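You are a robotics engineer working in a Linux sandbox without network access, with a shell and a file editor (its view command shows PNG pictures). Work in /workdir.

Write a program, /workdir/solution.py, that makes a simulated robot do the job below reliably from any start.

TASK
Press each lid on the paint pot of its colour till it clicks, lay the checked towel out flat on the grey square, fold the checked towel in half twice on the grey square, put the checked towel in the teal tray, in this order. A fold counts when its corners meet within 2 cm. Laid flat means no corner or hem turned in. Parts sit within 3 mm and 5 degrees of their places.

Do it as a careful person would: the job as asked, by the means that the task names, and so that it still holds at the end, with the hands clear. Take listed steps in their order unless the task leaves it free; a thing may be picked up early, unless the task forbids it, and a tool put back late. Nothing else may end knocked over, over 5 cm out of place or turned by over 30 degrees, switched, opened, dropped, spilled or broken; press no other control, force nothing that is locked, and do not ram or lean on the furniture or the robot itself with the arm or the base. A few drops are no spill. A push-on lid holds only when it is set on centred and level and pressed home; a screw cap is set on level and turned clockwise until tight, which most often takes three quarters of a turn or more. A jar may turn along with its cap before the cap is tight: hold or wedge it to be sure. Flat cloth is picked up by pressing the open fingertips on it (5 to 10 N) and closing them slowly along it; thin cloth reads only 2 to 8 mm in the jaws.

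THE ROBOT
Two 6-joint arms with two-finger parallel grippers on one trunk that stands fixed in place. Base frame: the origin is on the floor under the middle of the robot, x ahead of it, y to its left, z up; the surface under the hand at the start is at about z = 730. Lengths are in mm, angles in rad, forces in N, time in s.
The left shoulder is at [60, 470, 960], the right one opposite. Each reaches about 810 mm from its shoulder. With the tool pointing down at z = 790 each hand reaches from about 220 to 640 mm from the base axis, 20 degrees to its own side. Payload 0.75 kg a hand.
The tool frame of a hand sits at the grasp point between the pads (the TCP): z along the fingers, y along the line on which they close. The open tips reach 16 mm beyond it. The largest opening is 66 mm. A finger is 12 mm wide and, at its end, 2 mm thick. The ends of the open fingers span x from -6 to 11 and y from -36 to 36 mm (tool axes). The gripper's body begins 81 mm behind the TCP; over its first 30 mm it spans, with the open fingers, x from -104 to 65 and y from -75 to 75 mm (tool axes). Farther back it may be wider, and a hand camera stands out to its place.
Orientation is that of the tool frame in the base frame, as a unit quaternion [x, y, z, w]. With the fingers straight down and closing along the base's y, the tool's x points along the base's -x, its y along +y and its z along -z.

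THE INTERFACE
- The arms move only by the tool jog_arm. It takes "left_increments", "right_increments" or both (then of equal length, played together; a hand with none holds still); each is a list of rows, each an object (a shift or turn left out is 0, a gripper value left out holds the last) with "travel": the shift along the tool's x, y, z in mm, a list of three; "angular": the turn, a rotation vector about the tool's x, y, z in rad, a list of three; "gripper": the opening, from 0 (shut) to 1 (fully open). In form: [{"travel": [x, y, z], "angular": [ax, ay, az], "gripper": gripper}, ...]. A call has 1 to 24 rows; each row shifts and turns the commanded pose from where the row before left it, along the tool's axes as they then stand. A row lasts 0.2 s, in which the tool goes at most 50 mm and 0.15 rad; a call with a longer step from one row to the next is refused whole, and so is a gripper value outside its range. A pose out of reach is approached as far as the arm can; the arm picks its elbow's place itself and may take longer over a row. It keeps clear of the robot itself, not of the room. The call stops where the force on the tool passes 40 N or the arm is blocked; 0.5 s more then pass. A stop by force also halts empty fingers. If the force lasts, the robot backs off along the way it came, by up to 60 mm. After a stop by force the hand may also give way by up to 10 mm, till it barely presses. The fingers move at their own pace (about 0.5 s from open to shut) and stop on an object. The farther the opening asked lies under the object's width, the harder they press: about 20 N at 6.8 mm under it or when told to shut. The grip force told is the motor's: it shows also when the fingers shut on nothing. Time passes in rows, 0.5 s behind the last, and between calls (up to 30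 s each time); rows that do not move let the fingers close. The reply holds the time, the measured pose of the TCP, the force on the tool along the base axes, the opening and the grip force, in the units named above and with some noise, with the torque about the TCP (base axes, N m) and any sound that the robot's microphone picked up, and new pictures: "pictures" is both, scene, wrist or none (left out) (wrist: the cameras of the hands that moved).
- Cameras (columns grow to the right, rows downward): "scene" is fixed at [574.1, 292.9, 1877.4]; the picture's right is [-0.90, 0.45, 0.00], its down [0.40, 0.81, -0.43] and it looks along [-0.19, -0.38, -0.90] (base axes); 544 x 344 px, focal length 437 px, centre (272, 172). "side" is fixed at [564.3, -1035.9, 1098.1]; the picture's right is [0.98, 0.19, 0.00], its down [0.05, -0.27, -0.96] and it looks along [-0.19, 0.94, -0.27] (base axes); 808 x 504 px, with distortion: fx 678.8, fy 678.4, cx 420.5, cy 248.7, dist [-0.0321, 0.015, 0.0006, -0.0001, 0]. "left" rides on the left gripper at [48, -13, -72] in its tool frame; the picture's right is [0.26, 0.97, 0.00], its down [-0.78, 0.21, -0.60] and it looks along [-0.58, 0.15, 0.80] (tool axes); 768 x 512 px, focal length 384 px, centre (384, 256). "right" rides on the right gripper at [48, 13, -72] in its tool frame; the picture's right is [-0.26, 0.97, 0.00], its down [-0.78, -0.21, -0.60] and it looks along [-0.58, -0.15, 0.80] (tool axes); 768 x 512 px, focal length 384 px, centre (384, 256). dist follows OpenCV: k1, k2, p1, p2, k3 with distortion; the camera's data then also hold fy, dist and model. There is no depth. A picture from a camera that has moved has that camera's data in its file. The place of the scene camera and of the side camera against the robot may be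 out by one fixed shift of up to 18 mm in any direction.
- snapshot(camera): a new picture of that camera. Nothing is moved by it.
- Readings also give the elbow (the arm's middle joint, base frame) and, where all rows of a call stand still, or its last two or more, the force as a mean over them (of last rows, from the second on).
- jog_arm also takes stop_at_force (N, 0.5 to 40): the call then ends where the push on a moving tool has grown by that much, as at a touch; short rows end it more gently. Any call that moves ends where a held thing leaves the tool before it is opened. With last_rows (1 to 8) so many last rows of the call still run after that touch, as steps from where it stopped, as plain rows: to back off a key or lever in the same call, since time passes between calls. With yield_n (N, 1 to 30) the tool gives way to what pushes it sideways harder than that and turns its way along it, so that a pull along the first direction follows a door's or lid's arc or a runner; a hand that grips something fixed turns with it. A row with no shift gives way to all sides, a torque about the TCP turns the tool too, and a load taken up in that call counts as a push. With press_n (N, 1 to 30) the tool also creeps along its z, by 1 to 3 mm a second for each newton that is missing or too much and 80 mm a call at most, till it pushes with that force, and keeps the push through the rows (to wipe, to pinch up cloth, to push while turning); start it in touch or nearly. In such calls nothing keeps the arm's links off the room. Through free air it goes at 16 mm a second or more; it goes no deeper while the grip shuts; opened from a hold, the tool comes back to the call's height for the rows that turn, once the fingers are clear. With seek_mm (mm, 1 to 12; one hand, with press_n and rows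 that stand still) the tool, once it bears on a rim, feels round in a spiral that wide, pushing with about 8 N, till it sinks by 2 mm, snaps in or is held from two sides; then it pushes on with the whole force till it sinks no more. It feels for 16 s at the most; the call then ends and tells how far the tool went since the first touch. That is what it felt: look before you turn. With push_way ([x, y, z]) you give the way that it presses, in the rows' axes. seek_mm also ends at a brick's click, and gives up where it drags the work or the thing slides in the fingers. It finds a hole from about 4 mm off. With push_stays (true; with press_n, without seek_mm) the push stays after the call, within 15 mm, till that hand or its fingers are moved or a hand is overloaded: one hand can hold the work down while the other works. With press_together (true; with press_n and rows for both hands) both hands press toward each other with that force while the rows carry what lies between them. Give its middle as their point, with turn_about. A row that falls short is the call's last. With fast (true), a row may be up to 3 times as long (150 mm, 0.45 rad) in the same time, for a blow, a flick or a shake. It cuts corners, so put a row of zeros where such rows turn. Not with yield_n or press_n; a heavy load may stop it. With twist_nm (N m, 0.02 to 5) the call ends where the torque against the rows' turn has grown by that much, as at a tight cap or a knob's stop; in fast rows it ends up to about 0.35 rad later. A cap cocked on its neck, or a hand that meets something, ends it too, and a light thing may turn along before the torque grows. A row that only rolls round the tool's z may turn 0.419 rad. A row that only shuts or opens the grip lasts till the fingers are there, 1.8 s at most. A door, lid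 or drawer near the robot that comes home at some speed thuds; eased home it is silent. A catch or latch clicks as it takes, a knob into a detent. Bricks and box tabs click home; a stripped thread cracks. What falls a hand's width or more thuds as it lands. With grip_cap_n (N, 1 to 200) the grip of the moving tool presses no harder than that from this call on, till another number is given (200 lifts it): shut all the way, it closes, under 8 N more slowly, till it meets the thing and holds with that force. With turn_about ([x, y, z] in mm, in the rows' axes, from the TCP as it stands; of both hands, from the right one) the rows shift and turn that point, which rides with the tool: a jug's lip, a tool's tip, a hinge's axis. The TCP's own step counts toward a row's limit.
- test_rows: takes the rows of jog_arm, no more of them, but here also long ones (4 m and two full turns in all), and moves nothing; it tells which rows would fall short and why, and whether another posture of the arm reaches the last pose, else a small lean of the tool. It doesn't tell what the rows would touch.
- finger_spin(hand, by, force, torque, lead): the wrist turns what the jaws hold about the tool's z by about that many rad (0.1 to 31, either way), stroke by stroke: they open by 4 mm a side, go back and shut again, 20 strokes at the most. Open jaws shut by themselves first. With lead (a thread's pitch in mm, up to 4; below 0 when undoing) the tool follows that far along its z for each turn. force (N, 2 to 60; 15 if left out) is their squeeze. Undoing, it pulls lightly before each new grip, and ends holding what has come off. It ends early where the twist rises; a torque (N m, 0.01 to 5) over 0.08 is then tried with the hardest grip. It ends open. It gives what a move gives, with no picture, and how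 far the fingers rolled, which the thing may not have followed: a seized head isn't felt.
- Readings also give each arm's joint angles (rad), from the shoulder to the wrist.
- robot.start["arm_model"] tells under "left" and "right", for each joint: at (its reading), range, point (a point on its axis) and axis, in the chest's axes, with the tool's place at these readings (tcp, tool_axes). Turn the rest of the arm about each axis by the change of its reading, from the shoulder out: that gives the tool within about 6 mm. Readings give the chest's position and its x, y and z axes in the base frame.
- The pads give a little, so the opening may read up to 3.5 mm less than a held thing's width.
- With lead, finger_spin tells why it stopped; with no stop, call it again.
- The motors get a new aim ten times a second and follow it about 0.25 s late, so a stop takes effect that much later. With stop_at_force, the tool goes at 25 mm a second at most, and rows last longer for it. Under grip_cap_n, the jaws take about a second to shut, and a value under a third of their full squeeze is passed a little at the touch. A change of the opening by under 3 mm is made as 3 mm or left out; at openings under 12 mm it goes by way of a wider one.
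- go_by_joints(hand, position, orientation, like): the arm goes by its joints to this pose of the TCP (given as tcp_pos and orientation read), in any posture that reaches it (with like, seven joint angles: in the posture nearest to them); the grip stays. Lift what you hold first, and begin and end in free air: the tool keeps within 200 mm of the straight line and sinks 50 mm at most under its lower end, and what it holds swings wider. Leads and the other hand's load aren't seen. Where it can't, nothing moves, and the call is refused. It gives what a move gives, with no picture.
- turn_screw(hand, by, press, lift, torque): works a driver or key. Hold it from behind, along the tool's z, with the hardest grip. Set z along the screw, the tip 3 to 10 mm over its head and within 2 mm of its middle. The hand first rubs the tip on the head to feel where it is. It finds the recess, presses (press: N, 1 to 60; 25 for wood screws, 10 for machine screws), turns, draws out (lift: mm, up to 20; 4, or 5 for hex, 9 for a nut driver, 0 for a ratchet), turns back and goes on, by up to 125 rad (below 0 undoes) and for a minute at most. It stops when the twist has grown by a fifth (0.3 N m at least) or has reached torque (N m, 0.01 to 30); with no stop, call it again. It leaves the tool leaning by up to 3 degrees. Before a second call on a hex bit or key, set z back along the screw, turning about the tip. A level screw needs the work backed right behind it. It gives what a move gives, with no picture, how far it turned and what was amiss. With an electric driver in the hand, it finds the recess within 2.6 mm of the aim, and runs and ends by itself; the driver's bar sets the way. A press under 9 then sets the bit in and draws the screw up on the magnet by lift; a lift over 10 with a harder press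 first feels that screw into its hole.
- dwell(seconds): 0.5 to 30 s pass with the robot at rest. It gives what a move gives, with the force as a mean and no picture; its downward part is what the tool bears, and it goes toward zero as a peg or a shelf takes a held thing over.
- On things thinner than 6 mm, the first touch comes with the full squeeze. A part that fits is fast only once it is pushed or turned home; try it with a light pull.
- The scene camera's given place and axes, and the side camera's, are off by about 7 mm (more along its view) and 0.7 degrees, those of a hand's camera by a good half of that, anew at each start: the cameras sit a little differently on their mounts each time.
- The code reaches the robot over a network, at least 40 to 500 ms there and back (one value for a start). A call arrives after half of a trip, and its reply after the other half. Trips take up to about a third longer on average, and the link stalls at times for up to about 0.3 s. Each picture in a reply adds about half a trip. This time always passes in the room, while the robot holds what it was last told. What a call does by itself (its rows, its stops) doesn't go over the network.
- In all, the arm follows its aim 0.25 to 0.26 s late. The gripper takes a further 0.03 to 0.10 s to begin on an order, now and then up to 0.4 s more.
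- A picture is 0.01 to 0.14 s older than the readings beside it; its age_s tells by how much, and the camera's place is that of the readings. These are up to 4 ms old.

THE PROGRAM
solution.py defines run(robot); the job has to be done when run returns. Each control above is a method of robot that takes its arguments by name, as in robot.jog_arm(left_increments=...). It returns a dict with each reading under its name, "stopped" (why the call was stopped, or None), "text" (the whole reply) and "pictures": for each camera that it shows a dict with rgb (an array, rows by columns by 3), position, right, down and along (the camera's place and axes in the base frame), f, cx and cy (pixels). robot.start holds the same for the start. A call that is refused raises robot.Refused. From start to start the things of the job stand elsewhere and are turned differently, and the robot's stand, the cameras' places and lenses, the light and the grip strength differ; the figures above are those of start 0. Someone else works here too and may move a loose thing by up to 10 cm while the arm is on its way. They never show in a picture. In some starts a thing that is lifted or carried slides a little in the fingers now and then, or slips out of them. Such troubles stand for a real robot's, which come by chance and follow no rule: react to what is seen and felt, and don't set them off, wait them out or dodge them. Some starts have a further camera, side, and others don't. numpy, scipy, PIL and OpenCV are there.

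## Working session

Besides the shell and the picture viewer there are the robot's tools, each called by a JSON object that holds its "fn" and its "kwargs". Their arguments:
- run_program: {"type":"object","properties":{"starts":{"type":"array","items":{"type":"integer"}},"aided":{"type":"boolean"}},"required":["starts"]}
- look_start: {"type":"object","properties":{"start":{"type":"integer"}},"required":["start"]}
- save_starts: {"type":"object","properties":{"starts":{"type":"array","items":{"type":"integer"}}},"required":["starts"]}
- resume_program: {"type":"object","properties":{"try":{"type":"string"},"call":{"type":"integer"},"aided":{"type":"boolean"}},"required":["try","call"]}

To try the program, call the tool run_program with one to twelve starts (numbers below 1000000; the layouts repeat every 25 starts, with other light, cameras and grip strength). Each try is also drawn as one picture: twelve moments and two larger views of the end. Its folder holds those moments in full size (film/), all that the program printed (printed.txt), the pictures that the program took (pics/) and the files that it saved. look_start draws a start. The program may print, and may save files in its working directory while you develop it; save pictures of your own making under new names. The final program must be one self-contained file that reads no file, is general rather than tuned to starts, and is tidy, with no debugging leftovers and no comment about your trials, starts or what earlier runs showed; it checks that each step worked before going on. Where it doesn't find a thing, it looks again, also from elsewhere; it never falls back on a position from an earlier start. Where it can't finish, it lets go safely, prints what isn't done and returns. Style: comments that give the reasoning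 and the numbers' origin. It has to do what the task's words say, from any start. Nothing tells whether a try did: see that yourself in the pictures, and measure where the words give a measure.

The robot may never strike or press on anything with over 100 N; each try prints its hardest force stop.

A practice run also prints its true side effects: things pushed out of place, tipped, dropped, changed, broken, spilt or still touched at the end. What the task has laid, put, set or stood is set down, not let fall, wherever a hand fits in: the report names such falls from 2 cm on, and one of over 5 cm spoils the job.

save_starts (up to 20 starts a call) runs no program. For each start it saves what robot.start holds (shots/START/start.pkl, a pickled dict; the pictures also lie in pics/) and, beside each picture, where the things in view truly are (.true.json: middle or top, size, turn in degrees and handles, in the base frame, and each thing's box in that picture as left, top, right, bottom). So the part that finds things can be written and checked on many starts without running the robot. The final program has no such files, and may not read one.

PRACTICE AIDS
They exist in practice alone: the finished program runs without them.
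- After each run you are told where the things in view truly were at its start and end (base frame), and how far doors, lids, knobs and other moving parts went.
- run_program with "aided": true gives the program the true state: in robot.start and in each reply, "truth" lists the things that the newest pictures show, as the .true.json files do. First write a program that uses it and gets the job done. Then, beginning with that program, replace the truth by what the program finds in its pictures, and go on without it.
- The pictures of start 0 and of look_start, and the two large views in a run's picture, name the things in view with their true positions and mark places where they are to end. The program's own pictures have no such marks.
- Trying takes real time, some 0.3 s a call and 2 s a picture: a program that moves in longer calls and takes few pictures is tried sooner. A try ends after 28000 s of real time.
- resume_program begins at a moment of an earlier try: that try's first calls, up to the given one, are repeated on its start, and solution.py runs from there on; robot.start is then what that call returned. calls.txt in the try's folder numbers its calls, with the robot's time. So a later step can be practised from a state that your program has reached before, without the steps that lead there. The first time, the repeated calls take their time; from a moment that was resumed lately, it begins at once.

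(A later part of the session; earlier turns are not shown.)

```bash
cd /workdir; cat src/f_clothsee.py src/g_towel.py
```

```text
# ---------------------------------------------------------------- seeing the towel

TOWEL = vec(275.0, 378.0)
CLOTH_Z = TABLE + 2  # the top of one layer
CELL = 1.5  # of the towel's map


def stripes_in(rgb, white):
    """The towel's red checks: more red than green, but as much blue as green, unlike wood or paint."""
    red, green, blue = np.moveaxis(np.log((rgb + 2) / white), -1, 0)
    return (red - green > 0.1) & (abs(green - blue) < 0.3 * (red - green) + 0.06) & (red > -1.5)


def disc(radius):
    size = 2 * int(round(radius / CELL)) + 1
    return cv2.getStructuringElement(cv2.MORPH_ELLIPSE, (size, size))


def morph(mask, operation, radius):
    return cv2.morphologyEx(mask.astype(np.uint8), operation, disc(radius)) > 0


class Outline:
    """The towel's outline on the counter: what is cloth in all the views that show it."""

    def __init__(self, views, corner):
        self.low, high = corner + (-70, -470), corner + SQUARE + (15, 15)
        self.cells = View.cells(self.low, high, CELL, CLOTH_Z)
        place = self.cells[..., :2] - corner
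        self.on_square = np.all((place > 5) & (place < SQUARE - 5), 2)
        self.seen, self.stripes, bare = (np.zeros(self.on_square.shape, bool) for _ in range(3))
        self.views = views
        for view in views:
            view.classes = view.classes or self.classify(view)
            cloth, stripes, seen = view.classes
            self.seen |= seen
            self.stripes |= stripes
            bare |= seen & ~cloth
        labels, count = ndimage.label(morph(self.seen & ~bare, cv2.MORPH_OPEN, 3))
        red = np.bincount(labels[self.stripes], minlength=count + 2)[1:]
        self.found = red.max() * CELL ** 2 > 300
        self.mask = ndimage.binary_fill_holes(labels == 1 + red.argmax()) & self.found
        self.area = self.mask.sum() * CELL ** 2
        self.points = self.cells[self.mask][:, :2]
        self.edge = self.trace_edge() if self.found else np.zeros((0, 2))

    def classify(self, view):
        """Which cells a view shows as cloth, as stripe, and at all.

        The towel's white is warmer than the square's grey by 0.2 in log(red / blue), in
        shadow too. From the white counter it hardly differs: there the stripes must tell.
        """
        rgb = view.sample(cv2.GaussianBlur(view.rgb.astype(np.float32), (0, 0), 0.7), self.cells) + 2
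        rays = self.cells - view.position
        seen = (view.sample(view.free, self.cells) > 0.99) & (-rays[..., 2] > 0.5 * np.linalg.norm(rays, axis=2))
        stripes = morph(stripes_in(rgb, view.white) & seen, cv2.MORPH_OPEN, 1.5)
        checks = morph(stripes, cv2.MORPH_CLOSE, 24)
        between = checks & ~morph(stripes, cv2.MORPH_DILATE, 3) & seen
        if between.sum() < 30:
            return stripes, stripes, seen
        warmth, level = np.log(rgb[..., 0] / rgb[..., 2]), rgb[..., 0]
        warm = (warmth > np.median(warmth[between]) - 0.1) & (level > 0.3 * np.median(level[between]))
        near = morph(checks, cv2.MORPH_DILATE, 45)
        return np.where(self.on_square, warm & near, morph(checks, cv2.MORPH_DILATE, 5)) & seen, stripes, seen

    def trace_edge(self):
        """The outline as points 1 mm apart, anticlockwise."""
        contours, _ = cv2.findContours(self.mask.astype(np.uint8), cv2.RETR_EXTERNAL, cv2.CHAIN_APPROX_NONE)
        edge = self.low + CELL * max(contours, key=len)[:, 0, ::-1]
        edge = ndimage.gaussian_filter1d(edge, 1.5, axis=0, mode="wrap")
        length = np.r_[0, np.cumsum(np.linalg.norm(np.diff(edge, axis=0), axis=1))]
        edge = np.column_stack([np.interp(np.arange(0, length[-1]), length, edge[:, k]) for k in (0, 1)])
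        return edge if cv2.contourArea(edge.astype(np.float32), True) > 0 else edge[::-1]

    def value(self, image, points):
        index = np.round((np.asarray(points)[..., :2] - self.low) / CELL).astype(int)
        index = np.clip(index, 0, np.array(image.shape) - 1)
        return image[index[..., 0], index[..., 1]]

    def beyond(self, ignore):
        """A point just past the longest stretch where the towel runs out of the views, or None.

        Stretches near the points to ignore are left out.
        """
        unseen = morph(~self.seen, cv2.MORPH_OPEN, 3)
        border = self.mask & morph(unseen, cv2.MORPH_DILATE, 7)
        for point in ignore:
            border &= np.linalg.norm(self.cells[..., :2] - point[:2], axis=2) > 150
        labels, count = ndimage.label(border)
        if not count:
            return None
        longest = labels == 1 + np.bincount(labels.ravel())[1:].argmax()
        return self.cells[morph(longest, cv2.MORPH_DILATE, 90) & unseen][:, :2].mean(0)

    def tips(self, span=35):
        """The outline's convex corners as (point, inward direction, angle), where they are in full view."""
        if len(self.edge) < 4 * span:
            return []
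        back, ahead = (np.roll(self.edge, k, 0) - self.edge for k in (span, -span))
        first = np.degrees(np.arctan2(ahead[:, 1], ahead[:, 0]))
        angle = (np.degrees(np.arctan2(back[:, 1], back[:, 0])) - first) % 360
        sharpest = (angle == ndimage.minimum_filter1d(angle, span, mode="wrap")) & (angle < 135)
        clear = morph(self.seen, cv2.MORPH_ERODE, 6)
        return [(self.edge[k], heading(first[k] + angle[k] / 2), angle[k])
                for k in np.flatnonzero(sharpest) if self.value(clear, self.edge[k])]
# ---------------------------------------------------------------- handling the towel

SIGHT = unit(vec(-0.26, 0, 1.04))  # the middle of the part of the picture that the fingers leave free
JAWS = 42.0  # the opening that a pinch begins with
LANE = 95.0  # x, from the square's corner, of the line that the towel is drawn out along


class Towel:
    def __init__(self, rig):
        self.rig, self.left, self.right = rig, rig.left, rig.right
        self.twist = {}  # for each hand that holds cloth: its yaw less the bearing of the cloth that leaves it

    def spot(self, x, y, height=0.0):
        return at(self.rig.corner + (x, y), TABLE + height)

    def park(self, arm):
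        tip = self.spot(70, 520, 270) if arm is self.left else self.spot(70, -330, 250)
        if norm(arm.tip - tip) > 30:
            self.rig.travel(arm, *arm.reaching(tip), width=OPEN)

    def view_of(self, arm, point, distance, yaw):
        """A picture with point in the free part, from as straight above as the arm reaches."""
        poses = []
        for lean in range(0, 51, 5):
            axes = tool(yaw, lean, arm.bearing(point))
            tip = at(point, TABLE) - axes @ (LENS + distance * SIGHT)
            poses.append((min(self.rig.room(arm, tip, axes), 20), -lean, tip, axes))
            if poses[-1][0] == 20:
                break
        self.rig.travel(arm, *max(poses, key=lambda pose: pose[:2])[2:], height=TABLE + 90, width=OPEN)
        return self.rig.look(arm)

    def outline(self, arm, point, yaw=0.0, distance=470, most=4):
        """Look at point, and on from there until all of the towel is seen."""
        views = []
        while point is not None and len(views) < most:
            views.append(self.view_of(arm, point, distance, yaw))
            outline = Outline(views, self.rig.corner)
            point = outline.beyond([other.tip for other in self.twist])
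        debug(outline, views)
        return outline

    def hold_for(self, arm, outline, tip, inward, least):
        """The hand's pose for a pinch as near to a tip of the outline as both fingers find cloth."""
        options, middles = [], {}
        inside = morph(outline.mask, cv2.MORPH_ERODE, 6)
        depths = np.arange(least, 65, 2)[:, None]
        side = 1 if arm is self.left else -1
        for twist in side * np.arange(-45, 121, 15):  # the wrist can keep these while the cloth is carried
            yaw = bearing(inward) + twist
            feet = np.array([jaw * (JAWS / 2) * across(heading(yaw)) + end * heading(yaw)
                             for jaw in (-1, 1) for end in (-3, 3)])
            fits = outline.value(inside, (tip + depths * inward)[:, None] + feet).all(1)
            depth = depths[fits.argmax(), 0] if fits.any() else least + 8
            for lean in range(-42, 43, 7):
                axes = tool(yaw, lean)
                middles[id(axes)] = tip + depth * inward
                options.append((depth + 40 * (not fits.any()) + 10 * abs(np.sin(np.radians(twist)))
                                + abs(twist) / 20 + abs(lean) / 2, axes))
        axes = self.rig.best_axes(arm, at(tip + 30 * inward, TABLE), options)
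        return middles[id(axes)], axes

    def pinch(self, arm, middle, axes, opening=JAWS, clear=40):
        """Press both fingertips on the cloth, shut them and lift a little; tells whether they hold it."""
        rig = self.rig
        rig.travel(arm, at(middle, TABLE + clear), axes, height=TABLE + 90, width=opening)
        for height, step in ((13, 12), (2, 8)):
            if rig.move({arm: (at(middle, TABLE + height), axes)}, step=step, stop_at_force=16)["stopped"]:
                break
        down = (arm.read_axes.T @ -UP).tolist()
        rig.jog({arm: [{}] * 4}, press_n=8, push_way=down)
        rig.jog({arm: [{"gripper": 0.0}, {}, {}]}, press_n=8, push_way=down)
        rig.move({arm: (at(middle, TABLE + 30), axes)}, step=15, width=0)
        say('PINCH', arm.name, middle - rig.corner, arm.width, arm.squeeze)
        return self.holds(arm)

    @staticmethod
    def holds(arm):
        return 0.8 < arm.width < 14 and arm.squeeze > 1

    def take_tip(self, arm, tip, inward):
        """Look at a tip of the outline from nearby, for it may have been moved, and pinch it; deeper at each try."""
        for least in (24, 32, 40):
            yaw = arm.bearing(tip) + np.clip(wrap(bearing(inward) - arm.bearing(tip)), -120, 120)
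            view = self.view_of(arm, tip + 15 * inward, 250, yaw)
            outline = Outline([view], self.rig.corner)
            debug(outline, [view])
            near = [t for t in outline.tips() if norm(t[0] - tip) < 45]
            if not near:
                return False
            tip, inward, _ = min(near, key=lambda t: norm(t[0] - tip) + t[2] / 5)
            middle, axes = self.hold_for(arm, outline, tip, inward, least)
            twist = wrap(tilt_and_yaw(axes)[1] - bearing(inward))
            say('TIP', tip - self.rig.corner, bearing(inward), 'depth', norm(middle - tip), 'twist', twist)
            if self.pinch(arm, middle, axes):
                self.twist[arm] = twist
                return True
        return False

    def held(self, arm, tip, way):
        """A pose at tip in which the held cloth leaves the fingers in the direction way."""
        return arm.reaching(tip, way + self.twist[arm])

    def let_go(self, *arms):
        self.rig.grip(arms, JAWS)
        for arm in arms:
            self.twist.pop(arm, None)
        self.rig.move({arm: (arm.tip + 70 * UP, arm.pose()[1]) for arm in arms}, step=20)

    def draw_out(self):
        """The left hand lets the towel hang, then lays it along the lane: its farthest corner trails.

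        Hung from a corner the towel is up to 430 long, from elsewhere down to 300. Through these
        heights the hand sinks by only 3 in 8, since a steeper descent tucks the lowest corner under.
        """
        arm = self.left
        first = -150 - self.rig.corner[1]  # as far to the right as the arm reaches up there
        self.rig.move({arm: [self.held(arm, arm.tip + 150 * UP, -90), self.held(arm, self.spot(LANE, first + 100, 465), -90),
                             self.held(arm, self.spot(LANE, first, 445), -90)]}, step=35, rest=4)
        truth_towel(self.rig,'hang %s'%(arm.tip-at(self.rig.corner,730)))
        self.rig.move({arm: [self.held(arm, self.spot(LANE, y, height), -90)
                             for y, height in ((first + 400, 295), (500, 120), (515, 25))]}, step=25)
        return self.holds(arm)

    def gap(self):
        return norm(self.left.tip - self.right.tip)

    def stretch(self, most):
        """Draw the hands apart until the cloth between them is taut, and give the gap at which it just is."""
        arms, pulls = (self.left, self.right), []
        while self.gap() < most:
            way = unit(self.left.tip - self.right.tip)
            self.rig.move({arm: (arm.tip + side * 6 * way, arm.pose()[1]) for arm, side in zip(arms, (1, -1))}, step=6)
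            pulls.append((self.right.force - self.left.force) @ way)
            if len(pulls) > 1 and pulls[-1] > min(pulls) + 7:  # the least pull read is the joints' friction
                break
        say('TAUT', self.gap(), np.array(pulls))
        return self.gap() - 12

    def both(self, x, y, height, gap, ways):
        """Poses for both hands abreast, the right one at x and y."""
        return {self.right: self.held(self.right, self.spot(x, y, height), ways[0]),
                self.left: self.held(self.left, self.spot(x, y + gap, height), ways[1])}

    def carry(self, stations, y, gap, ways, **options):
        poses = [self.both(x, y, height, gap, ways) for x, height in stations]
        return self.rig.move({arm: [pose[arm] for pose in poses] for arm in poses[0]}, **options)
```

```bash
cd /workdir; cat dev/e15.py; echo ------; cat dev/e17.py; echo -----; cat dev/devlog.py; echo ----; cat mk.py; cat summ.sh; cat outl.py
```

```text
def run(robot):
    rig=Rig(robot); L,R=rig.left,rig.right
    calibrate(rig); save_state(rig); T=Towel(rig)
    T.park(R)
    o=T.outline(L,T.spot(90,-60),-60,400); truth_towel(rig)
    tip=max(o.tips(),key=lambda t:t[0][1]-0.3*t[0][0])
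    for k in range(4):
        if T.take_tip(L,*tip[:2]) and T.draw_out():
            truth_towel(rig,'drawn')
            if k:
                o=T.outline(R,T.spot(LANE,130),70,380,1)
                if o.tips():
                    tip=max(o.tips(),key=lambda t:norm(t[0]-L.tip[:2])-0.5*max(0,t[2]-95))
                    say('LENGTH',norm(tip[0]-L.tip[:2]))
                    if T.take_tip(R,*tip[:2]):
                        gap=T.gap()-15
                        T.carry([(LANE,250)],50,gap,(90,-90),step=25); gap=T.stretch(470); truth_towel(rig,'diag')
                        T.carry([(55,250)],15,gap-5,(90,-90),step=25,rest=3)
                        T.carry([(140,190),(260,70),(285,25)],15,gap-5,(90,-90),step=20); truth_towel(rig,'ears')
                        if gap>385: break
                        T.let_go(R)
                T.park(R)
        T.let_go(L)
        o=T.outline(L,T.spot(LANE+20,200),-90); tip=min(o.tips(),key=lambda t:t[0][1]+0.5*max(0,t[2]-95))
    else: return
    T.let_go(L); o=T.outline(L,T.spot(130,260),distance=400)
    ears=[t for t in o.tips() if t[0][0]<rig.corner[0]+190]
    if not ears: return
    tip=min(ears,key=lambda t:abs(norm(t[0]-R.tip[:2])-360))
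    if not T.take_tip(L,*tip[:2]): return
    T.carry([(200,150),(200,320)],50,290,(45,-45),step=25); gap=T.stretch(380); truth_towel(rig,'hem')
    T.carry([(350,280)],50,gap,(45,-45),step=25,rest=3)
    T.carry([(280,235),(90,45),(45,5)],50,gap,(45,-45),step=20); truth_towel(rig,'laid')
    T.let_go(L,R); T.park(R); o=T.outline(L,T.spot(100,230)); truth_towel(rig,'flat')
------
def spread_out(T,ways,far=28):
    rig=T.rig; arms=list(ways)
    rig.jog({a:[{}]*4 for a in arms},press_n=4)
    rig.jog({a:[{"gripper":JAWS/OPEN},{},{}] for a in arms},press_n=4)
    truth_towel(rig,'opened')
    rig.jog({a:[{"travel":(a.read_axes.T@at(heading(ways[a])*far/5,0)).tolist()}]*5 for a in arms},press_n=4)
    truth_towel(rig,'wiped')
    rig.move({a:(a.tip+70*UP,a.pose()[1]) for a in arms},step=20); T.twist={}
def crease(T,spots,way,end,hang):
    rig=T.rig
    for a,(p,yaw) in spots.items():
        ax=rig.best_axes(a,at(p,TABLE),[(abs(l),tool(yaw,l)) for l in range(-42,43,3)])
        if not T.pinch(a,p,ax): say('MISS')
    H={a:a.pose() for a in spots}; mid=np.mean([h[0][:2] for h in H.values()],0)
    def to(st): return {a:[(at(h[0][:2]-mid+end-way*back,TABLE+z),h[1]) for back,z in st] for a,h in H.items()}
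    rig.move({a:(at(h[0],TABLE+hang+25),h[1]) for a,h in H.items()},step=20); truth_towel(rig,'hung')
    rig.move(to([(hang+70,hang+20)]),step=20,rest=3)
    rig.move(to([(hang-50,hang-30),(20,15),(0,9)]),step=15); truth_towel(rig,'laid')
    rig.grip(list(spots),16)
    rig.move({a:[(a.tip+at(way*25,4),h[1]),(a.tip+at(way*30,70),h[1])] for a,h in H.items()},step=12)
    return truth_towel(rig,'folded')
def run(robot):
    rig=resumed(robot); L,R=rig.left,rig.right; T=Towel(rig)
    spread_out(T,{R:-135,L:135}); T.park(R)
    o=T.outline(L,T.spot(100,230)); C=truth_towel(rig,'flat')[:,:2]
    r,l=(C[0]+C[1])/2,(C[2]+C[3])/2; u=unit(l-r)
    C=crease(T,{R:(r+22*u,bearing(u)),L:(l-22*u,bearing(-u))},vec(-1,0),T.spot(70,230)[:2],140)[:,:2]
    T.park(R); o=T.outline(L,T.spot(120,230))
    (cx,cy),size,ang=cv2.minAreaRect(o.edge.astype(np.float32)); say('RECT',vec(cx,cy)-rig.corner,size,ang)
    u=unit(C[2]+C[3]-C[0]-C[1])
    C=crease(T,{L:(vec(cx,cy),bearing(u)-90)},vec(0,-1),T.spot(120,60)[:2],200)
    o=T.outline(L,T.spot(120,150))
-----
import pickle, time, sys
np.set_printoptions(precision=1,suppress=True,linewidth=220)
_f=open('log.txt','w'); LOG=[]; _N=[0]; _T=[time.time()]
def say(*a): print(*a,file=_f,flush=True)
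def trace(rig,rows,reply,options):
    _N[0]+=1; fr=sys._getframe(2); names=[]
    while fr and len(names)<3:
        if fr.f_code.co_name not in('jog','move','<module>'): names.append(fr.f_code.co_name)
        if fr.f_code.co_name=='run': break
        fr=fr.f_back
    for arm in rows:
        tip,R=arm.pose()
        say('#%d'%_N[0],'/'.join(names[::-1]),arm.name[0],'t=%.0f/%.0f'%(reply['time_s'],time.time()-_T[0]),tip,'roll %.1f lean %.0f'%(np.degrees(np.arcsin(R[2,1])),np.degrees(np.arccos(min(1,-R[2,2])))),'F',arm.force.round().astype(int),'w',arm.width,arm.squeeze,('STOP '+reply['stopped'].split(':',1)[-1][:44] if reply['stopped'] else ''),*[l[:170] for l in reply['text'].split('\n') if ('sound' in l or 'short' in l or 'click' in l or 'heard' in l)])
    if reply.get('truth'): rig.truth={t['name']:t for t in reply['truth']} if not hasattr(rig,'truth') else {**rig.truth,**{t['name']:t for t in reply['truth']}}
_view=Arm.view; _V=[0]
def view(self,picture,other):
    v=_view(self,picture,other); _V[0]+=1
    with open('v%03d_%s.pkl'%(_N[0],self.name),'wb') as f:
        pickle.dump(dict(jpg=None,position=v.position,axes=v.axes,tip=v.tip,hand_axes=v.hand_axes,width=self.width,reading=v.reading,read_position=picture['position'],free=np.packbits(v.free),corner=_RIG[0].corner,truth=getattr(_RIG[0],'truth',None),png=cv2.imencode('.png',v.rgb[...,::-1])[1]),f)
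    return v
Arm.view=view
_RIG=[None]; _init=Rig.__init__; _ov=Rig.overview
def init(self,robot):
    _init(self,robot); _RIG[0]=self
    if robot.start.get('truth'): self.truth={t['name']:t for t in robot.start['truth']}
Rig.__init__=init
def truth_towel(rig,note=''):
    r=rig.robot.snapshot(camera='scene'); _N[0]+=1
    rig.truth={**getattr(rig,'truth',{}),**{t['name']:t for t in r['truth']}}; t=rig.truth['checked towel']
    C=np.array(t['own_corners'])+at(rig.corner+SQUARE/2-rig.truth['grey square']['top'][:2],0); say('#%d'%_N[0],'TOWEL',note,(C-at(rig.corner,730)).astype(int).tolist(),t['lies_open'],t['top_z'],'edges',np.linalg.norm(C-np.roll(C,-1,0),axis=1))
    return C
def save_state(rig):
    say('STATE',_N[0],repr(dict(corner=rig.corner.round(2).tolist(),left=rig.left.error.round(5).tolist(),right=rig.right.error.round(5).tolist())))
def load_state(rig,s):
    rig.corner=np.array(s['corner']);rig.left.error=np.array(s['left']);rig.right.error=np.array(s['right'])
def show_outline(o,views,crop=True):
    img=np.zeros(o.mask.shape+(3,),np.float32); best=np.zeros(o.mask.shape)
    for v in views:
        seen=v.sample(v.free,o.cells)>0.99; q=seen/np.linalg.norm(o.cells-v.position,axis=2)
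        m=q>best; img[m]=v.sample(v.rgb,o.cells)[m]; best=np.maximum(best,q)
    img=cv2.resize(img[...,::-1].astype(np.uint8),None,fx=2,fy=2)
    px=lambda p:tuple(((np.asarray(p)[:2]-o.low)/CELL*2+0.5)[::-1].astype(int).tolist())
    for p in o.edge[::3]: cv2.circle(img,px(p),0,(0,255,0),-1)
    for p,w,a in o.tips(): cv2.line(img,px(p),px(p+30*w),(255,0,0),2); cv2.putText(img,'%d'%a,px(p-18*w),0,0.5,(0,0,255),1)
    if crop and o.found:
        a=px(o.points.min(0)-45);b=px(o.points.max(0)+45); img=img[max(0,a[1]):b[1],max(0,a[0]):b[0]]
    return img.copy()
def debug(o,views):
    cv2.imwrite('o%03d.png'%_N[0],show_outline(o,views))
    say('OUTLINE',_N[0],int(o.area),[((t[0]-_RIG[0].corner).astype(int).tolist(),int(bearing(t[1])),int(t[2])) for t in o.tips()])
----
import sys,glob,pickle,re
args=sys.argv[1:]; extra=''
if '--from' in args:
    i=args.index('--from'); run=args[i+1]; del args[i:i+2]
    s=int(run.split('start')[1])%25
    d=pickle.load(open(f'/workdir/shots/{s}/start.pkl','rb'))
    st=[l for l in open(f'/workdir/runs/{run}/log.txt') if l.startswith('STATE')][0].split(' ',2)[2]
    extra=f"\nMODEL={d['arm_model']!r}\nSTATE={st}\ndef resumed(robot):\n    robot.start['arm_model']=MODEL; robot.start['chest position']=[0,0,960]\n    rig=Rig(robot); load_state(rig,STATE); save_state(rig); return rig\n"
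parts=[open(p).read() for p in sorted(glob.glob('/workdir/src/*.py'))]
parts+= [open('/workdir/dev/devlog.py').read(),extra]+[open(p).read() for p in args]
s='\n'.join(parts); compile(s,'s','exec'); open('/workdir/solution.py','w').write(s)
#!/bin/bash
# summ.sh RUN pattern
for d in runs/$1_start*; do echo "== ${d#runs/}"; grep -E "${2:-TOWEL [a-z]|PINCH|STOP|short|TAUT}" $d/log.txt | sed -e 's/edges.*//' -e 's/\(\.[0-9]\)[0-9]\{2,\}/\1/g' -e 's/TOWEL//' -e 's/, /,/g'| cut -c1-${3:-130}; done
import sys,glob,subprocess
run,key=sys.argv[1],sys.argv[2]; fs=[]
for d in sorted(glob.glob(f'/workdir/runs/{run}_start*')):
    want=False
    for l in open(d+'/log.txt'):
        if key in l: want=True
        if l.startswith('OUTLINE') and want: fs.append(f'{d[9:]}/o{int(l.split()[1]):03d}.png'); want=False
subprocess.run(['python3','mont.py','tmp/m.png',sys.argv[3],sys.argv[4]]+fs)
```

```bash
cd /workdir; cat src/c_square.py src/d_lidsee.py src/e_lids.py
```

```text
# ---------------------------------------------------------------- the grey square and calibration

def rim_score(image, seen):
    """For each cell, how well the square's rim fits with its near right corner there.

    The square is blue-grey and the counter around it half as bright again.
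    The image has cells of 2 mm.
    """
    level = np.log(cv2.GaussianBlur(image, (0, 0), 0.8).mean(2) + 5)
    colour = np.log(cv2.GaussianBlur(image / white_of(image[seen]), (0, 0), 1.5) + 0.02)
    blue, green = colour[..., 2] - colour[..., 0], colour[..., 1] - colour[..., 0]
    grey = seen & (blue > 0.06) & (blue < 0.45) & (green < 0.25)
    size = (SQUARE / 2).astype(int)
    score = np.zeros(level.shape)
    for axis, inward in ((0, 1), (1, 1), (1, -1)):  # the far rim lies in the wall's shadow
        inner, outer = (np.roll(level, -k * inward, axis) for k in (3, -3))
        rim = np.roll(grey, -3 * inward, axis) & np.roll(seen, 3 * inward, axis) & (outer - inner > 0.25)
        length = size[1 - axis]
        total = ndimage.uniform_filter1d(rim.astype(float), length, 1 - axis, mode="constant",
                                         origin=-(length // 2)) * length
        score += total if inward > 0 else ndimage.shift(total, (0, -size[1]), order=0)
    return cv2.GaussianBlur(score, (0, 0), 1.5)


def find_square(view):
    """The square's near right corner in a picture of the whole counter, or None."""
    low = vec(50, -500)
    score = rim_score(*view.from_above(low, (900, 900), 2.0))
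    best = np.unravel_index(np.argmax(score), score.shape)
    return low + 2.0 * np.array(best) if score[best] > 80 else None


def grid_points(view, corner):
    """Points on the square's faint grid lines, and the lines' directions, in pixels."""
    pixels = view.pixels()
    rays = view.rays(pixels)
    place = view.on_plane(pixels, TABLE) - corner
    usable = view.free & np.all((place > 0) & (place < SQUARE), 2)
    usable &= rays[..., 2] < -0.35 * np.linalg.norm(rays, axis=2)  # too flat a view blurs the lines
    smooth = cv2.GaussianBlur(view.rgb.astype(np.float32), (0, 0), 2) + 3
    blue, level = np.log(smooth[..., 2] / smooth[..., 0]), np.log(smooth.mean(2))
    if usable.sum() < 5000:
        return np.zeros((0, 2)), np.zeros((0, 2))
    sample = usable & (blue >= np.percentile(blue[usable], 70))  # the towel is never the bluer of the two
    usable &= (abs(blue - np.median(blue[sample])) < 0.09) & (abs(level - np.median(level[sample])) < 0.4)
    usable = cv2.erode(cv2.morphologyEx(usable.astype(np.uint8), cv2.MORPH_CLOSE, np.ones((5, 5))),
                       np.ones((11, 11))) > 0
    if usable.sum() < 3000:
        return np.zeros((0, 2)), np.zeros((0, 2))

    # A bright line is a crest: curved down across itself, with no slope at its middle.
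    light = cv2.GaussianBlur(np.log(view.rgb.astype(np.float32).mean(2) + 5), (0, 0), 1.3)
    du, dv = (cv2.Sobel(light, -1, *order) / 8 for order in ((1, 0), (0, 1)))
    uu, uv, vv = (cv2.Sobel(d, -1, *order) / 8 for d, order in ((du, (1, 0)), (du, (0, 1)), (dv, (0, 1))))
    crest = np.maximum(np.hypot((uu - vv) / 2, uv) - (uu + vv) / 2, 0)
    angle = 0.5 * np.arctan2(cv2.GaussianBlur(-uv * crest, (0, 0), 2.5),
                             cv2.GaussianBlur((vv - uu) / 2 * crest, (0, 0), 2.5))
    nu, nv = np.cos(angle), np.sin(angle)
    bend = -(uu * nu * nu + 2 * uv * nu * nv + vv * nv * nv)
    offset = (du * nu + dv * nv) / np.maximum(bend, 1e-9)
    on_line = usable & (bend > 3.7 * np.median(abs(uu[usable]))) & (abs(offset) < 0.6)  # 2.5 times the grain
    _, labels, stats, _ = cv2.connectedComponentsWithStats(on_line.astype(np.uint8))
    on_line &= (stats[:, 2:4].max(1) >= 10)[labels]
    normal = np.column_stack([nu[on_line], nv[on_line]])
    points = pixels[on_line] + offset[on_line, None] * normal
    every = max(1, len(points) // 1500)
    return points[::every], (normal[:, ::-1] * (-1, 1))[::every]


def grid_pose(view, corner, search):
    """The camera's pose as the grid shows it, or None; with search, from a guess that is degrees off.

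    The grid repeats, so the position is the one nearest to the view's own.
    """
    points, along = grid_points(view, corner)
    if len(points) < 300:
        return None

    def spread(rays, spin):  # where rays meet the table, per mm of the camera's height
        rays = rays @ turn(spin).T
        return rays[:, :2] / -rays[:, 2:]

    rays, still = view.rays(points), np.zeros(3)
    height = view.position[2] - TABLE
    way = spread(view.rays(points + along), still) - spread(rays, still)
    which = np.arange(len(points)), (abs(way[:, 0]) > abs(way[:, 1])).astype(int)  # the coordinate a line fixes
    if min(np.bincount(which[1], minlength=2)) < 80:
        return None
    pixel = height * np.linalg.norm(spread(view.rays(points + along[:, ::-1] * (1, -1)), still)
                                    - spread(rays, still), axis=1)
    guess = np.r_[still, height, view.position[:2] - corner - GRID_START]
    if search:
        # The right turn and height make the lines periodic, wherever they lie.
        best, heights, fixed = 0.0, height + np.arange(-16, 17, max(2.0, 0.02 * height)), which[1][::4]
        angles = np.radians(np.arange(-10.5, 11, 1.5))
        for spin in np.stack(np.meshgrid(angles, angles, angles), -1).reshape(-1, 3):
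            lines = spread(rays[::4], spin)[np.arange(len(fixed)), fixed]
            waves = np.exp((2j * np.pi / GRID * np.outer(heights, lines)).astype(np.complex64))
            sums = np.column_stack([waves[:, fixed == k].sum(1) for k in (0, 1)])
            strength = abs(sums).sum(1)
            if strength.max() > best:
                best, k = strength.max(), strength.argmax()
                guess = np.r_[spin, heights[k], -np.angle(sums[k]) * GRID / (2 * np.pi)]

    def misses(x):
        return wrap((spread(rays, x[:3]) * x[3] + x[4:])[which], GRID) / pixel

    for tolerance in (4.0, 1.5, 0.6):
        guess = least_squares(misses, guess, loss="cauchy", f_scale=tolerance, x_scale=[0.01] * 3 + [1] * 3).x
    if np.mean(abs(misses(guess)) < 1) < 0.75:
        return None
    xy = view.position[:2] + wrap(guess[4:] + corner + GRID_START - view.position[:2], GRID)
    return at(xy, TABLE + guess[3]), turn(guess[:3]) @ view.axes


def count_squares(view, corner):
    """How many mm of whole grid squares a view's position is out by, told by the square's rim; or None."""
    low = corner - 160
    score = rim_score(*view.from_above(low, corner + SQUARE + 160, 2.0))
    steps = [vec(i, j) * GRID for i in range(-2, 3) for j in range(-2, 3)]
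    scores = [score[tuple(((corner + s - low) / 2).round().astype(int))] for s in steps]
    second, best = np.argsort(scores)[-2:]
    return steps[best] if scores[best] > scores[second] + 12 else None


def calibrate(rig):
    """Find the square, then both arms' errors from their cameras' views of its grid.

    The poses differ in stretch, height, lean and roll, so that each joint's error shows by itself.
    """
    rig.corner = find_square(View(rig.robot.start["pictures"]["scene"]))
    if rig.corner is None:
        rig.move({rig.left: rig.left.reaching(vec(300, 470, 1050))})
        rig.corner = find_square(rig.overview())
    if rig.corner is None:
        rig.corner = find_square(rig.look(rig.left))
    if rig.corner is None:
        raise Unfinished("the grey square is not to be seen")
    tours = {  # from the square's corner: x, y, height; then yaw and extra lean
        rig.left: [(110, 200, 250, -90, 0), (220, 140, 70, -40, 15), (300, 300, 80, -130, 0),
                   (110, 250, 70, 20, 0), (150, 400, 260, -20, -20)],
        rig.right: [(90, -60, 230, 80, 0), (120, 50, 110, 10, 0), (230, 20, 140, 140, 0),
                    (110, -170, 280, 75, 20), (200, -160, 190, 95, 0)]}
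    for arm, tour in tours.items():
        for x, y, height, yaw, lean in tour + tour[:3]:
            if len(arm.sightings) == len(tour):
                break
            tip = at(rig.corner + (x, y), TABLE + height)
            rig.move({arm: (tip, tool(yaw, arm.lean_for(tip) + lean, arm.bearing(tip)))}, width=OPEN)
            view = rig.look(arm)
            found = grid_pose(view, rig.corner, search=len(arm.sightings) < 3)
            if found is None:
                continue
            if not arm.sightings:
                view.position, view.axes = found
                slip = count_squares(view, rig.corner)
                if slip is None:
                    continue
                found = view.position - at(slip, 0), view.axes
                if arm is rig.left:  # this arm tells better than the scene camera where the square is
                    moved = (arm.camera(view.reading)[0] - found[0])[:2]
                    rig.corner, found = rig.corner + moved, (found[0] + at(moved, 0), found[1])
            arm.calibrate(view.reading, *found)
            say('cal', arm.name, rig.corner, np.degrees(arm.error[:9]), arm.error[9:], 'pred', view.position - found[0], np.degrees(rotvec(view.axes @ found[1].T)))
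        if len(arm.sightings) < 3:
            raise Unfinished("the %s hand's camera does not make out the square's grid" % arm.name)


# ---------------------------------------------------------------- seeing lids and pots

LID_RADIUS, LID_HEIGHT = 17.0, 11.0
RIM_RADIUS, RIM_Z, POT_PITCH = 13.5, 771.0, 54.0  # the middle of a pot's white rim; the pots' spacing
# Hue, and the least chroma as a share of white, in the order in which the pots stand.
# Glare pales a lid but keeps both. Wood has the orange's hue with a chroma of 0.3.
PAINTS = {"blue": (221, 0.17), "yellow": (49, 0.22), "purple": (265, 0.13), "orange": (23, 0.38)}


def circle(count):
    angles = np.linspace(0, 360, count, endpoint=False)
    return np.column_stack([*heading(angles), 0 * angles])


def hue_chroma(rgb, white):
    hsv = cv2.cvtColor(np.atleast_3d(rgb / white).astype(np.float32), cv2.COLOR_RGB2HSV)
    return hsv[..., 0], hsv[..., 1] * hsv[..., 2]


def paint_strength(view, colour):
    """Each pixel's chroma where it has this paint's hue; 1 is the least that a lid has."""
    hue, chroma = hue_chroma(cv2.GaussianBlur(view.rgb.astype(np.float32), (0, 0), 0.8), view.white)
    own_hue, least = PAINTS[colour]
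    return chroma / least * np.clip((17 - abs(wrap(hue - own_hue))) / 6, 0, 1)


def fit_lid(view, colour, top, up=UP, loose=np.eye(3)[:2]):
    """Refine a lid's top centre on its outline, moving it along the loose directions only.

    Also gives the share of the outline that was found.
    """
    strength = np.sqrt(paint_strength(view, colour) + 0.5)  # the root lets a dim side count like a bright top
    outward = circle(72) @ turn(np.cross(UP, up)).T
    for reach in (7.0, 4.0, 2.0, 1.5):
        rim = top + LID_RADIUS * outward
        # Where the side faces the camera, the outline is the lid's lower edge.
        rim -= LID_HEIGHT * np.outer(np.sum(outward * (view.position - rim), 1) > 0, up)
        steps = np.arange(-reach - 1, reach + 1.01, 0.125)
        probes = rim[:, None] + steps[:, None] * outward[:, None]
        profile, free = view.sample(strength, probes), view.sample(view.free, probes) > 0.99
        drop = (profile[:, :-16] - profile[:, 16:] + profile[:, 4:-12] - profile[:, 12:-4]) / 2
        drop *= free[:, :-16] & free[:, 16:]
        best = drop.argmax(1)
        found = (drop.max(1) > 0.15) & (best > 0) & (best < drop.shape[1] - 1)
        if found.sum() < 10:
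            return top, 0.0
        rays = (rim - view.position)[found]
        # How far the outline moves outward for a shift of the lid.
        gain = outward[found] - np.outer(np.sum(outward[found] * rays, 1) / (rays @ up), up)
        gain, offset = gain @ loose.T, steps[best[found] + 8]
        shift = least_squares(lambda x: np.r_[gain @ x - offset, 0.1 * x], np.zeros(len(loose)),
                              loss="cauchy", f_scale=reach / 3).x
        top = top + shift @ loose
    return top, np.sum(abs(gain @ shift - offset) < 1.2) / len(outward)


def find_lid(view, colour, area, pot):
    """The top centre of the lid of this colour on the counter, between the area's corners; or None."""
    cells = view.cells(*area, 2.0, TABLE + LID_HEIGHT)
    mask = (view.sample(paint_strength(view, colour), cells) > 1) & (view.sample(view.free, cells) > 0.99)
    labels, count = ndimage.label(mask)
    best, best_share = None, 0.3  # the towel may hide more than half of a lid
    for k in 1 + np.flatnonzero(np.bincount(labels.ravel(), minlength=count + 1)[1:] > 60):
        top = cells[labels == k].mean(0)
        if pot is not None and min(norm(view.on_plane(view.project(top), z) - pot[:2]) for z in (750, 760, 770)) < 18:
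            continue
        top, share = fit_lid(view, colour, top)
        if share > best_share:
            best, best_share = top, share
    return best


def rim_likeness(view, centres):
    """How much of a white rim, brighter than what lies inside and outside it, shows around each centre."""
    pale = np.log((view.rgb / view.white).min(2) + 0.1).astype(np.float32)
    free = view.free.astype(np.float32)
    inside, outside = 0.0, 0.0
    for way in circle(24):
        inner, rim, outer = (view.sample(pale, centres + (RIM_RADIUS + d) * way) for d in (-2.3, 0, 2.3))
        seen = (view.sample(free, centres + RIM_RADIUS * way) > 0.99) / 24
        inside = inside + seen * np.clip((rim - inner) / 0.4, -0.5, 1)
        outside = outside + seen * np.clip((rim - outer) / 0.15, -0.5, 1)
    return np.sqrt(np.maximum(inside, 0) * np.maximum(outside, 0))


def find_pots(view, area):
    """The rim centres of the open pots between the area's corners, by the colour of their paint."""
    centres = view.cells(*area, 1.0, RIM_Z)
    score = rim_likeness(view, centres)
    pots = {}
    for peak in centres[(score == ndimage.maximum_filter(score, 25)) & (score > 0.55)]:
        paint = view.sample(view.rgb, peak + 6 * circle(12)).mean(1, keepdims=True)
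        hue, chroma = (value.item() for value in hue_chroma(paint, view.white))
        near = view.cells(peak - 1.5, peak + 1.5, 0.1, RIM_Z)
        fine = ndimage.gaussian_filter(rim_likeness(view, near), 3)
        for colour, (own_hue, least) in PAINTS.items():
            if abs(wrap(hue - own_hue)) < 14 and chroma > least / 2:
                pots[colour] = near[np.unravel_index(fine.argmax(), fine.shape)]
    return pots

# ---------------------------------------------------------------- putting the lids on

SEATED = RIM_Z + 4.5  # the top of a lid that is home
LENS = vec(48, 0, -88)  # the hand camera from the fingertips, in tool axes
# Where the right hand looks for lids and pots: x and y from the square's corner, height, yaw.
LOOKOUTS = [(230, -230, 300, -80), (230, -370, 300, -80), (120, -300, 280, 0), (280, -300, 280, 0),
            (230, -80, 300, -80), (280, -100, 280, 0), (100, -330, 200, -40), (280, -400, 200, 60)]


class Lids:
    """The right hand puts the four lids on."""

    def __init__(self, rig, towel):
        self.rig, self.arm, self.towel = rig, rig.right, towel
        self.area = rig.corner + (-25, -490), rig.corner + (WALL, 30)  # the counter right of the square
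        self.lids, self.pots, self.closed = {}, {}, []

    def run(self):
        for colour in PAINTS:
            for _ in range(6):
                if self.fetch(colour) and self.set_on(colour):
                    break
                self.put_back()
            else:
                raise Unfinished("the %s lid is not on its pot" % colour)
            self.closed.append(colour)

    def look(self):
        view = self.rig.look(self.arm)
        self.pots.update(find_pots(view, self.area))
        return view

    def survey(self, colour):
        """Look around until this colour's lid and pot are both known."""
        for x, y, height, yaw in LOOKOUTS:
            if colour in self.lids and colour in self.pots:
                break
            self.rig.travel(self.arm, *self.arm.reaching(at(self.rig.corner + (x, y), TABLE + height), yaw))
            view = self.look()
            for other in PAINTS:
                top = None if other in self.closed else find_lid(view, other, self.area, self.pots.get(other))
                if top is not None:
                    self.lids[other] = top
        say('survey', self.lids, self.pots)
        return colour in self.lids and colour in self.pots

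    def grasp_axes(self, top, pot, clutter=lambda yaw: 0.0):
        """The most upright hand that has room at a lid and reaches its pot; both tips stay level."""
        tip, options = at(top, TABLE + 4), []
        needed = self.arm.lean_for(pot, stretch=EASY_STRETCH)
        for off in range(-165, 166, 15):
            yaw = self.arm.bearing(top) + off
            for lean in range(-35, 36, 7):
                hull = tip + HULL @ tool(yaw, lean).T
                bumps = sum(norm(point[:2] - other[:2]) < 40 for point in hull[hull[:, 2] < SEATED + 8]
                            for other in self.pots.values())
                cost = abs(off) / 15 + 2 * abs(lean) + 4 * max(0, needed - abs(lean)) + clutter(yaw) + 100 * bumps
                options.append((cost, tool(yaw, lean)))
        return self.rig.best_axes(self.arm, tip, options)

    def surroundings(self, view, colour, top):
        """A cost for each yaw of what lies where the fingers would come down, and whether the towel is in the way."""
        cells = view.cells(top - 70, top + 70, 1.0, TABLE + 5)
        rgb, seen = view.sample(view.rgb, cells), view.sample(view.free, cells) > 0.99
        own = view.sample(paint_strength(view, colour), cells) > 0.3
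        own = ndimage.binary_dilation(own & (np.linalg.norm(cells - top, axis=2) < 30), iterations=4)
        things = (hue_chroma(rgb, view.white)[1] > 0.14) & seen & ~own
        cloth = ndimage.binary_opening(stripes_in(rgb, view.white) & seen & ~own, iterations=2)
        things[0, 0] = cloth[0, 0] = True  # so that a distance is defined on a bare counter too
        # White cloth reaches up to 20 mm past the last stripe.
        to_things, to_cloth = ndimage.distance_transform_edt(~things), ndimage.distance_transform_edt(~cloth) - 20

        def gap(distance, yaw):
            return min(distance[tuple((70 + side * 26 * across(heading(yaw))).astype(int))] for side in (-1, 1))

        def clutter(yaw):
            return 4 * max(0.0, 20 - min(gap(to_things, yaw), gap(to_cloth, yaw)))

        face = top + np.concatenate([radius * circle(24) for radius in (7, 11, 14)])
        hidden = np.mean(view.sample(paint_strength(view, colour), face) < 0.6) > 0.06
        return clutter, hidden or max(gap(to_cloth, yaw) for yaw in range(0, 180, 15)) < 5

    def fetch(self, colour):
        """Pick a lid up, looking once more from just above it: things get moved."""
        rig, arm = self.rig, self.arm
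        if not self.survey(colour):
            self.towel.take_to_square()  # it may hide the lid
            return False
        top = self.lids.pop(colour)
        axes = self.grasp_axes(top, self.pots[colour])
        for attempt in range(3):
            rig.travel(arm, at(top, TABLE + 4) - 48 * axes[:, 2], axes, width=50)
            view = self.look()
            found = find_lid(view, colour, (top[:2] - 120, top[:2] + 120), self.pots[colour])
            say('lid', colour, top, found)
            if found is None:
                return False
            moved, top = norm(found - top), found
            if moved > 15:
                axes = self.grasp_axes(top, self.pots[colour])
                continue
            clutter, covered = self.surroundings(view, colour, top)
            if covered and self.towel.take_to_square():
                return False
            better = self.grasp_axes(top, self.pots[colour], clutter)
            if attempt == 2 or norm(rotvec(axes.T @ better)) < 0.1:
                break
            axes = better
        else:
            return False
        grasp = at(top, TABLE + 3.5 + 6 * abs(axes[2, 0]))  # a leaning tip's corner lies lower
        for back in (20, 9, 0):
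            if rig.move({arm: (grasp - back * axes[:, 2], axes)}, step=10, stop_at_force=14)["stopped"]:
                return False
        rig.grip([arm], 0)
        tip, axes = arm.pose()
        # The lid's top centre and its upward axis, in tool axes; the jaws centre it along y.
        self.held, self.held_up = axes.T @ (top - tip) * (1, 0, 1), axes.T @ UP
        self.source = tip, axes
        return self.holding()

    def holding(self):
        return abs(self.arm.width - 2 * LID_RADIUS + 1) < 2.5 and self.arm.squeeze > 5

    def put_back(self):
        """After a failure: a lid still in the fingers goes back where it lay."""
        rig, arm = self.rig, self.arm
        if self.holding():
            tip, axes = self.source
            rig.travel(arm, tip - 45 * axes[:, 2], axes)
            rig.move({arm: (tip, axes)}, step=8, stop_at_force=10)
        rig.grip([arm], 50)

    def above_pot(self, colour):
        """Take the lid to where its pot shows past it; gives the rim's centre and the hand's axes, or None."""
        rig, arm = self.rig, self.arm
        for _ in range(4):
            pot = self.pots.pop(colour)
            options = []
            for off in range(-165, 166, 15):  # turned about the upright only, the lid stays level
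                axes = turn(UP * np.radians(arm.bearing(pot) + off + 90 - bearing(self.source[1][:2, 1])))
                axes = axes @ self.source[1]
                options.append((abs(off) / 15, axes @ turn(np.cross(self.held_up, axes.T @ UP))))
            axes = rig.best_axes(arm, at(pot, SEATED - 7), options)
            # The pot goes on the camera's line of sight that passes just outside the held lid.
            lens, sight = axes @ LENS, axes @ (vec(-14, 0, 40) - LENS)
            tip = pot - lens + sight * (40 + lens[2]) / sight[2]
            rig.travel(arm, tip, axes, height=SEATED + 40, step=35)
            view = self.look()
            if not self.holding():
                self.pots.setdefault(colour, pot)
                return None
            if colour in self.pots and norm(self.pots[colour] - pot) < 12:
                # A lid may have slid in the fingers on the way.
                level = np.array([np.cross(view.hand_axes[:, 1], view.hand_axes @ self.held_up)])
                top, share = fit_lid(view, colour, view.tip + view.hand_axes @ self.held,
                                     view.hand_axes @ self.held_up, level)
                say('pot', pot, self.pots[colour], 'held', self.held, view.hand_axes.T @ (top - view.tip), share)
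                if share > 0.25:
                    self.held = view.hand_axes.T @ (top - view.tip)
                return self.pots[colour], axes
            self.lids[colour] = None
            found = self.survey(colour)
            del self.lids[colour]
            if not found:
                return None
        return None

    def set_on(self, colour):
        """Lower the lid over the rim, press till it clicks, let go and look."""
        rig, arm = self.rig, self.arm
        snaps = rig.snaps
        for _ in range(3):
            found = self.above_pot(colour)
            if found is None:
                return False
            pot, axes = found
            home = at(pot, SEATED) - axes @ self.held
            rig.move({arm: (home + 26 * UP, axes)}, step=10)
            for height in (17, 11, 8):  # the lid's edge meets the rim 6 mm over home
                rig.move({arm: (home + height * UP + at(arm.tip - home, 0) * 0.3, axes)}, step=6)
            rig.move({arm: (home - 6 * UP + at(arm.tip - home, 0) * 0.3, axes)}, step=2.5, stop_at_force=6)
            say('touch', arm.tip - home)
            if abs(arm.tip[2] - home[2]) < 3.5 or rig.snaps > snaps:
                break
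        else:
            return False  # it kept landing on the rim
        self.press(snaps, (7, 12, 17))
        rig.move({arm: (arm.tip + 2 * UP, axes)})
        rig.grip([arm], 46)
        for attempt in range(3):
            rig.move({arm: (at(pot, SEATED) - 42 * axes[:, 2], axes)}, step=20, width=46)
            view = self.look()
            top, share = fit_lid(view, colour, at(pot, SEATED))
            say('on pot', top - pot, share, rig.snaps - snaps)
            if colour in find_pots(view, (pot[:2] - 30, pot[:2] + 30)) or share < 0.5 or norm((top - pot)[:2]) > 12:
                return False
            if rig.snaps > snaps:
                return True
            if attempt < 2:  # it slid in the fingers before it clicked: press on its top
                rig.move({arm: (top + 12 * UP, axes)}, step=10, width=10)
                rig.move({arm: (top - 10 * UP, axes)}, step=3, stop_at_force=5)
                self.press(snaps, (10, 16, 22, 28))
        return False

    def press(self, snaps, forces):
        """Press by steps, since a large step overshoots, and no harder than the click needs."""
        for force in forces:
            if self.rig.snaps == snaps:
                self.rig.jog({self.arm: [{}] * 6}, press_n=force, push_way=(self.arm.read_axes.T @ -UP).tolist())
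```

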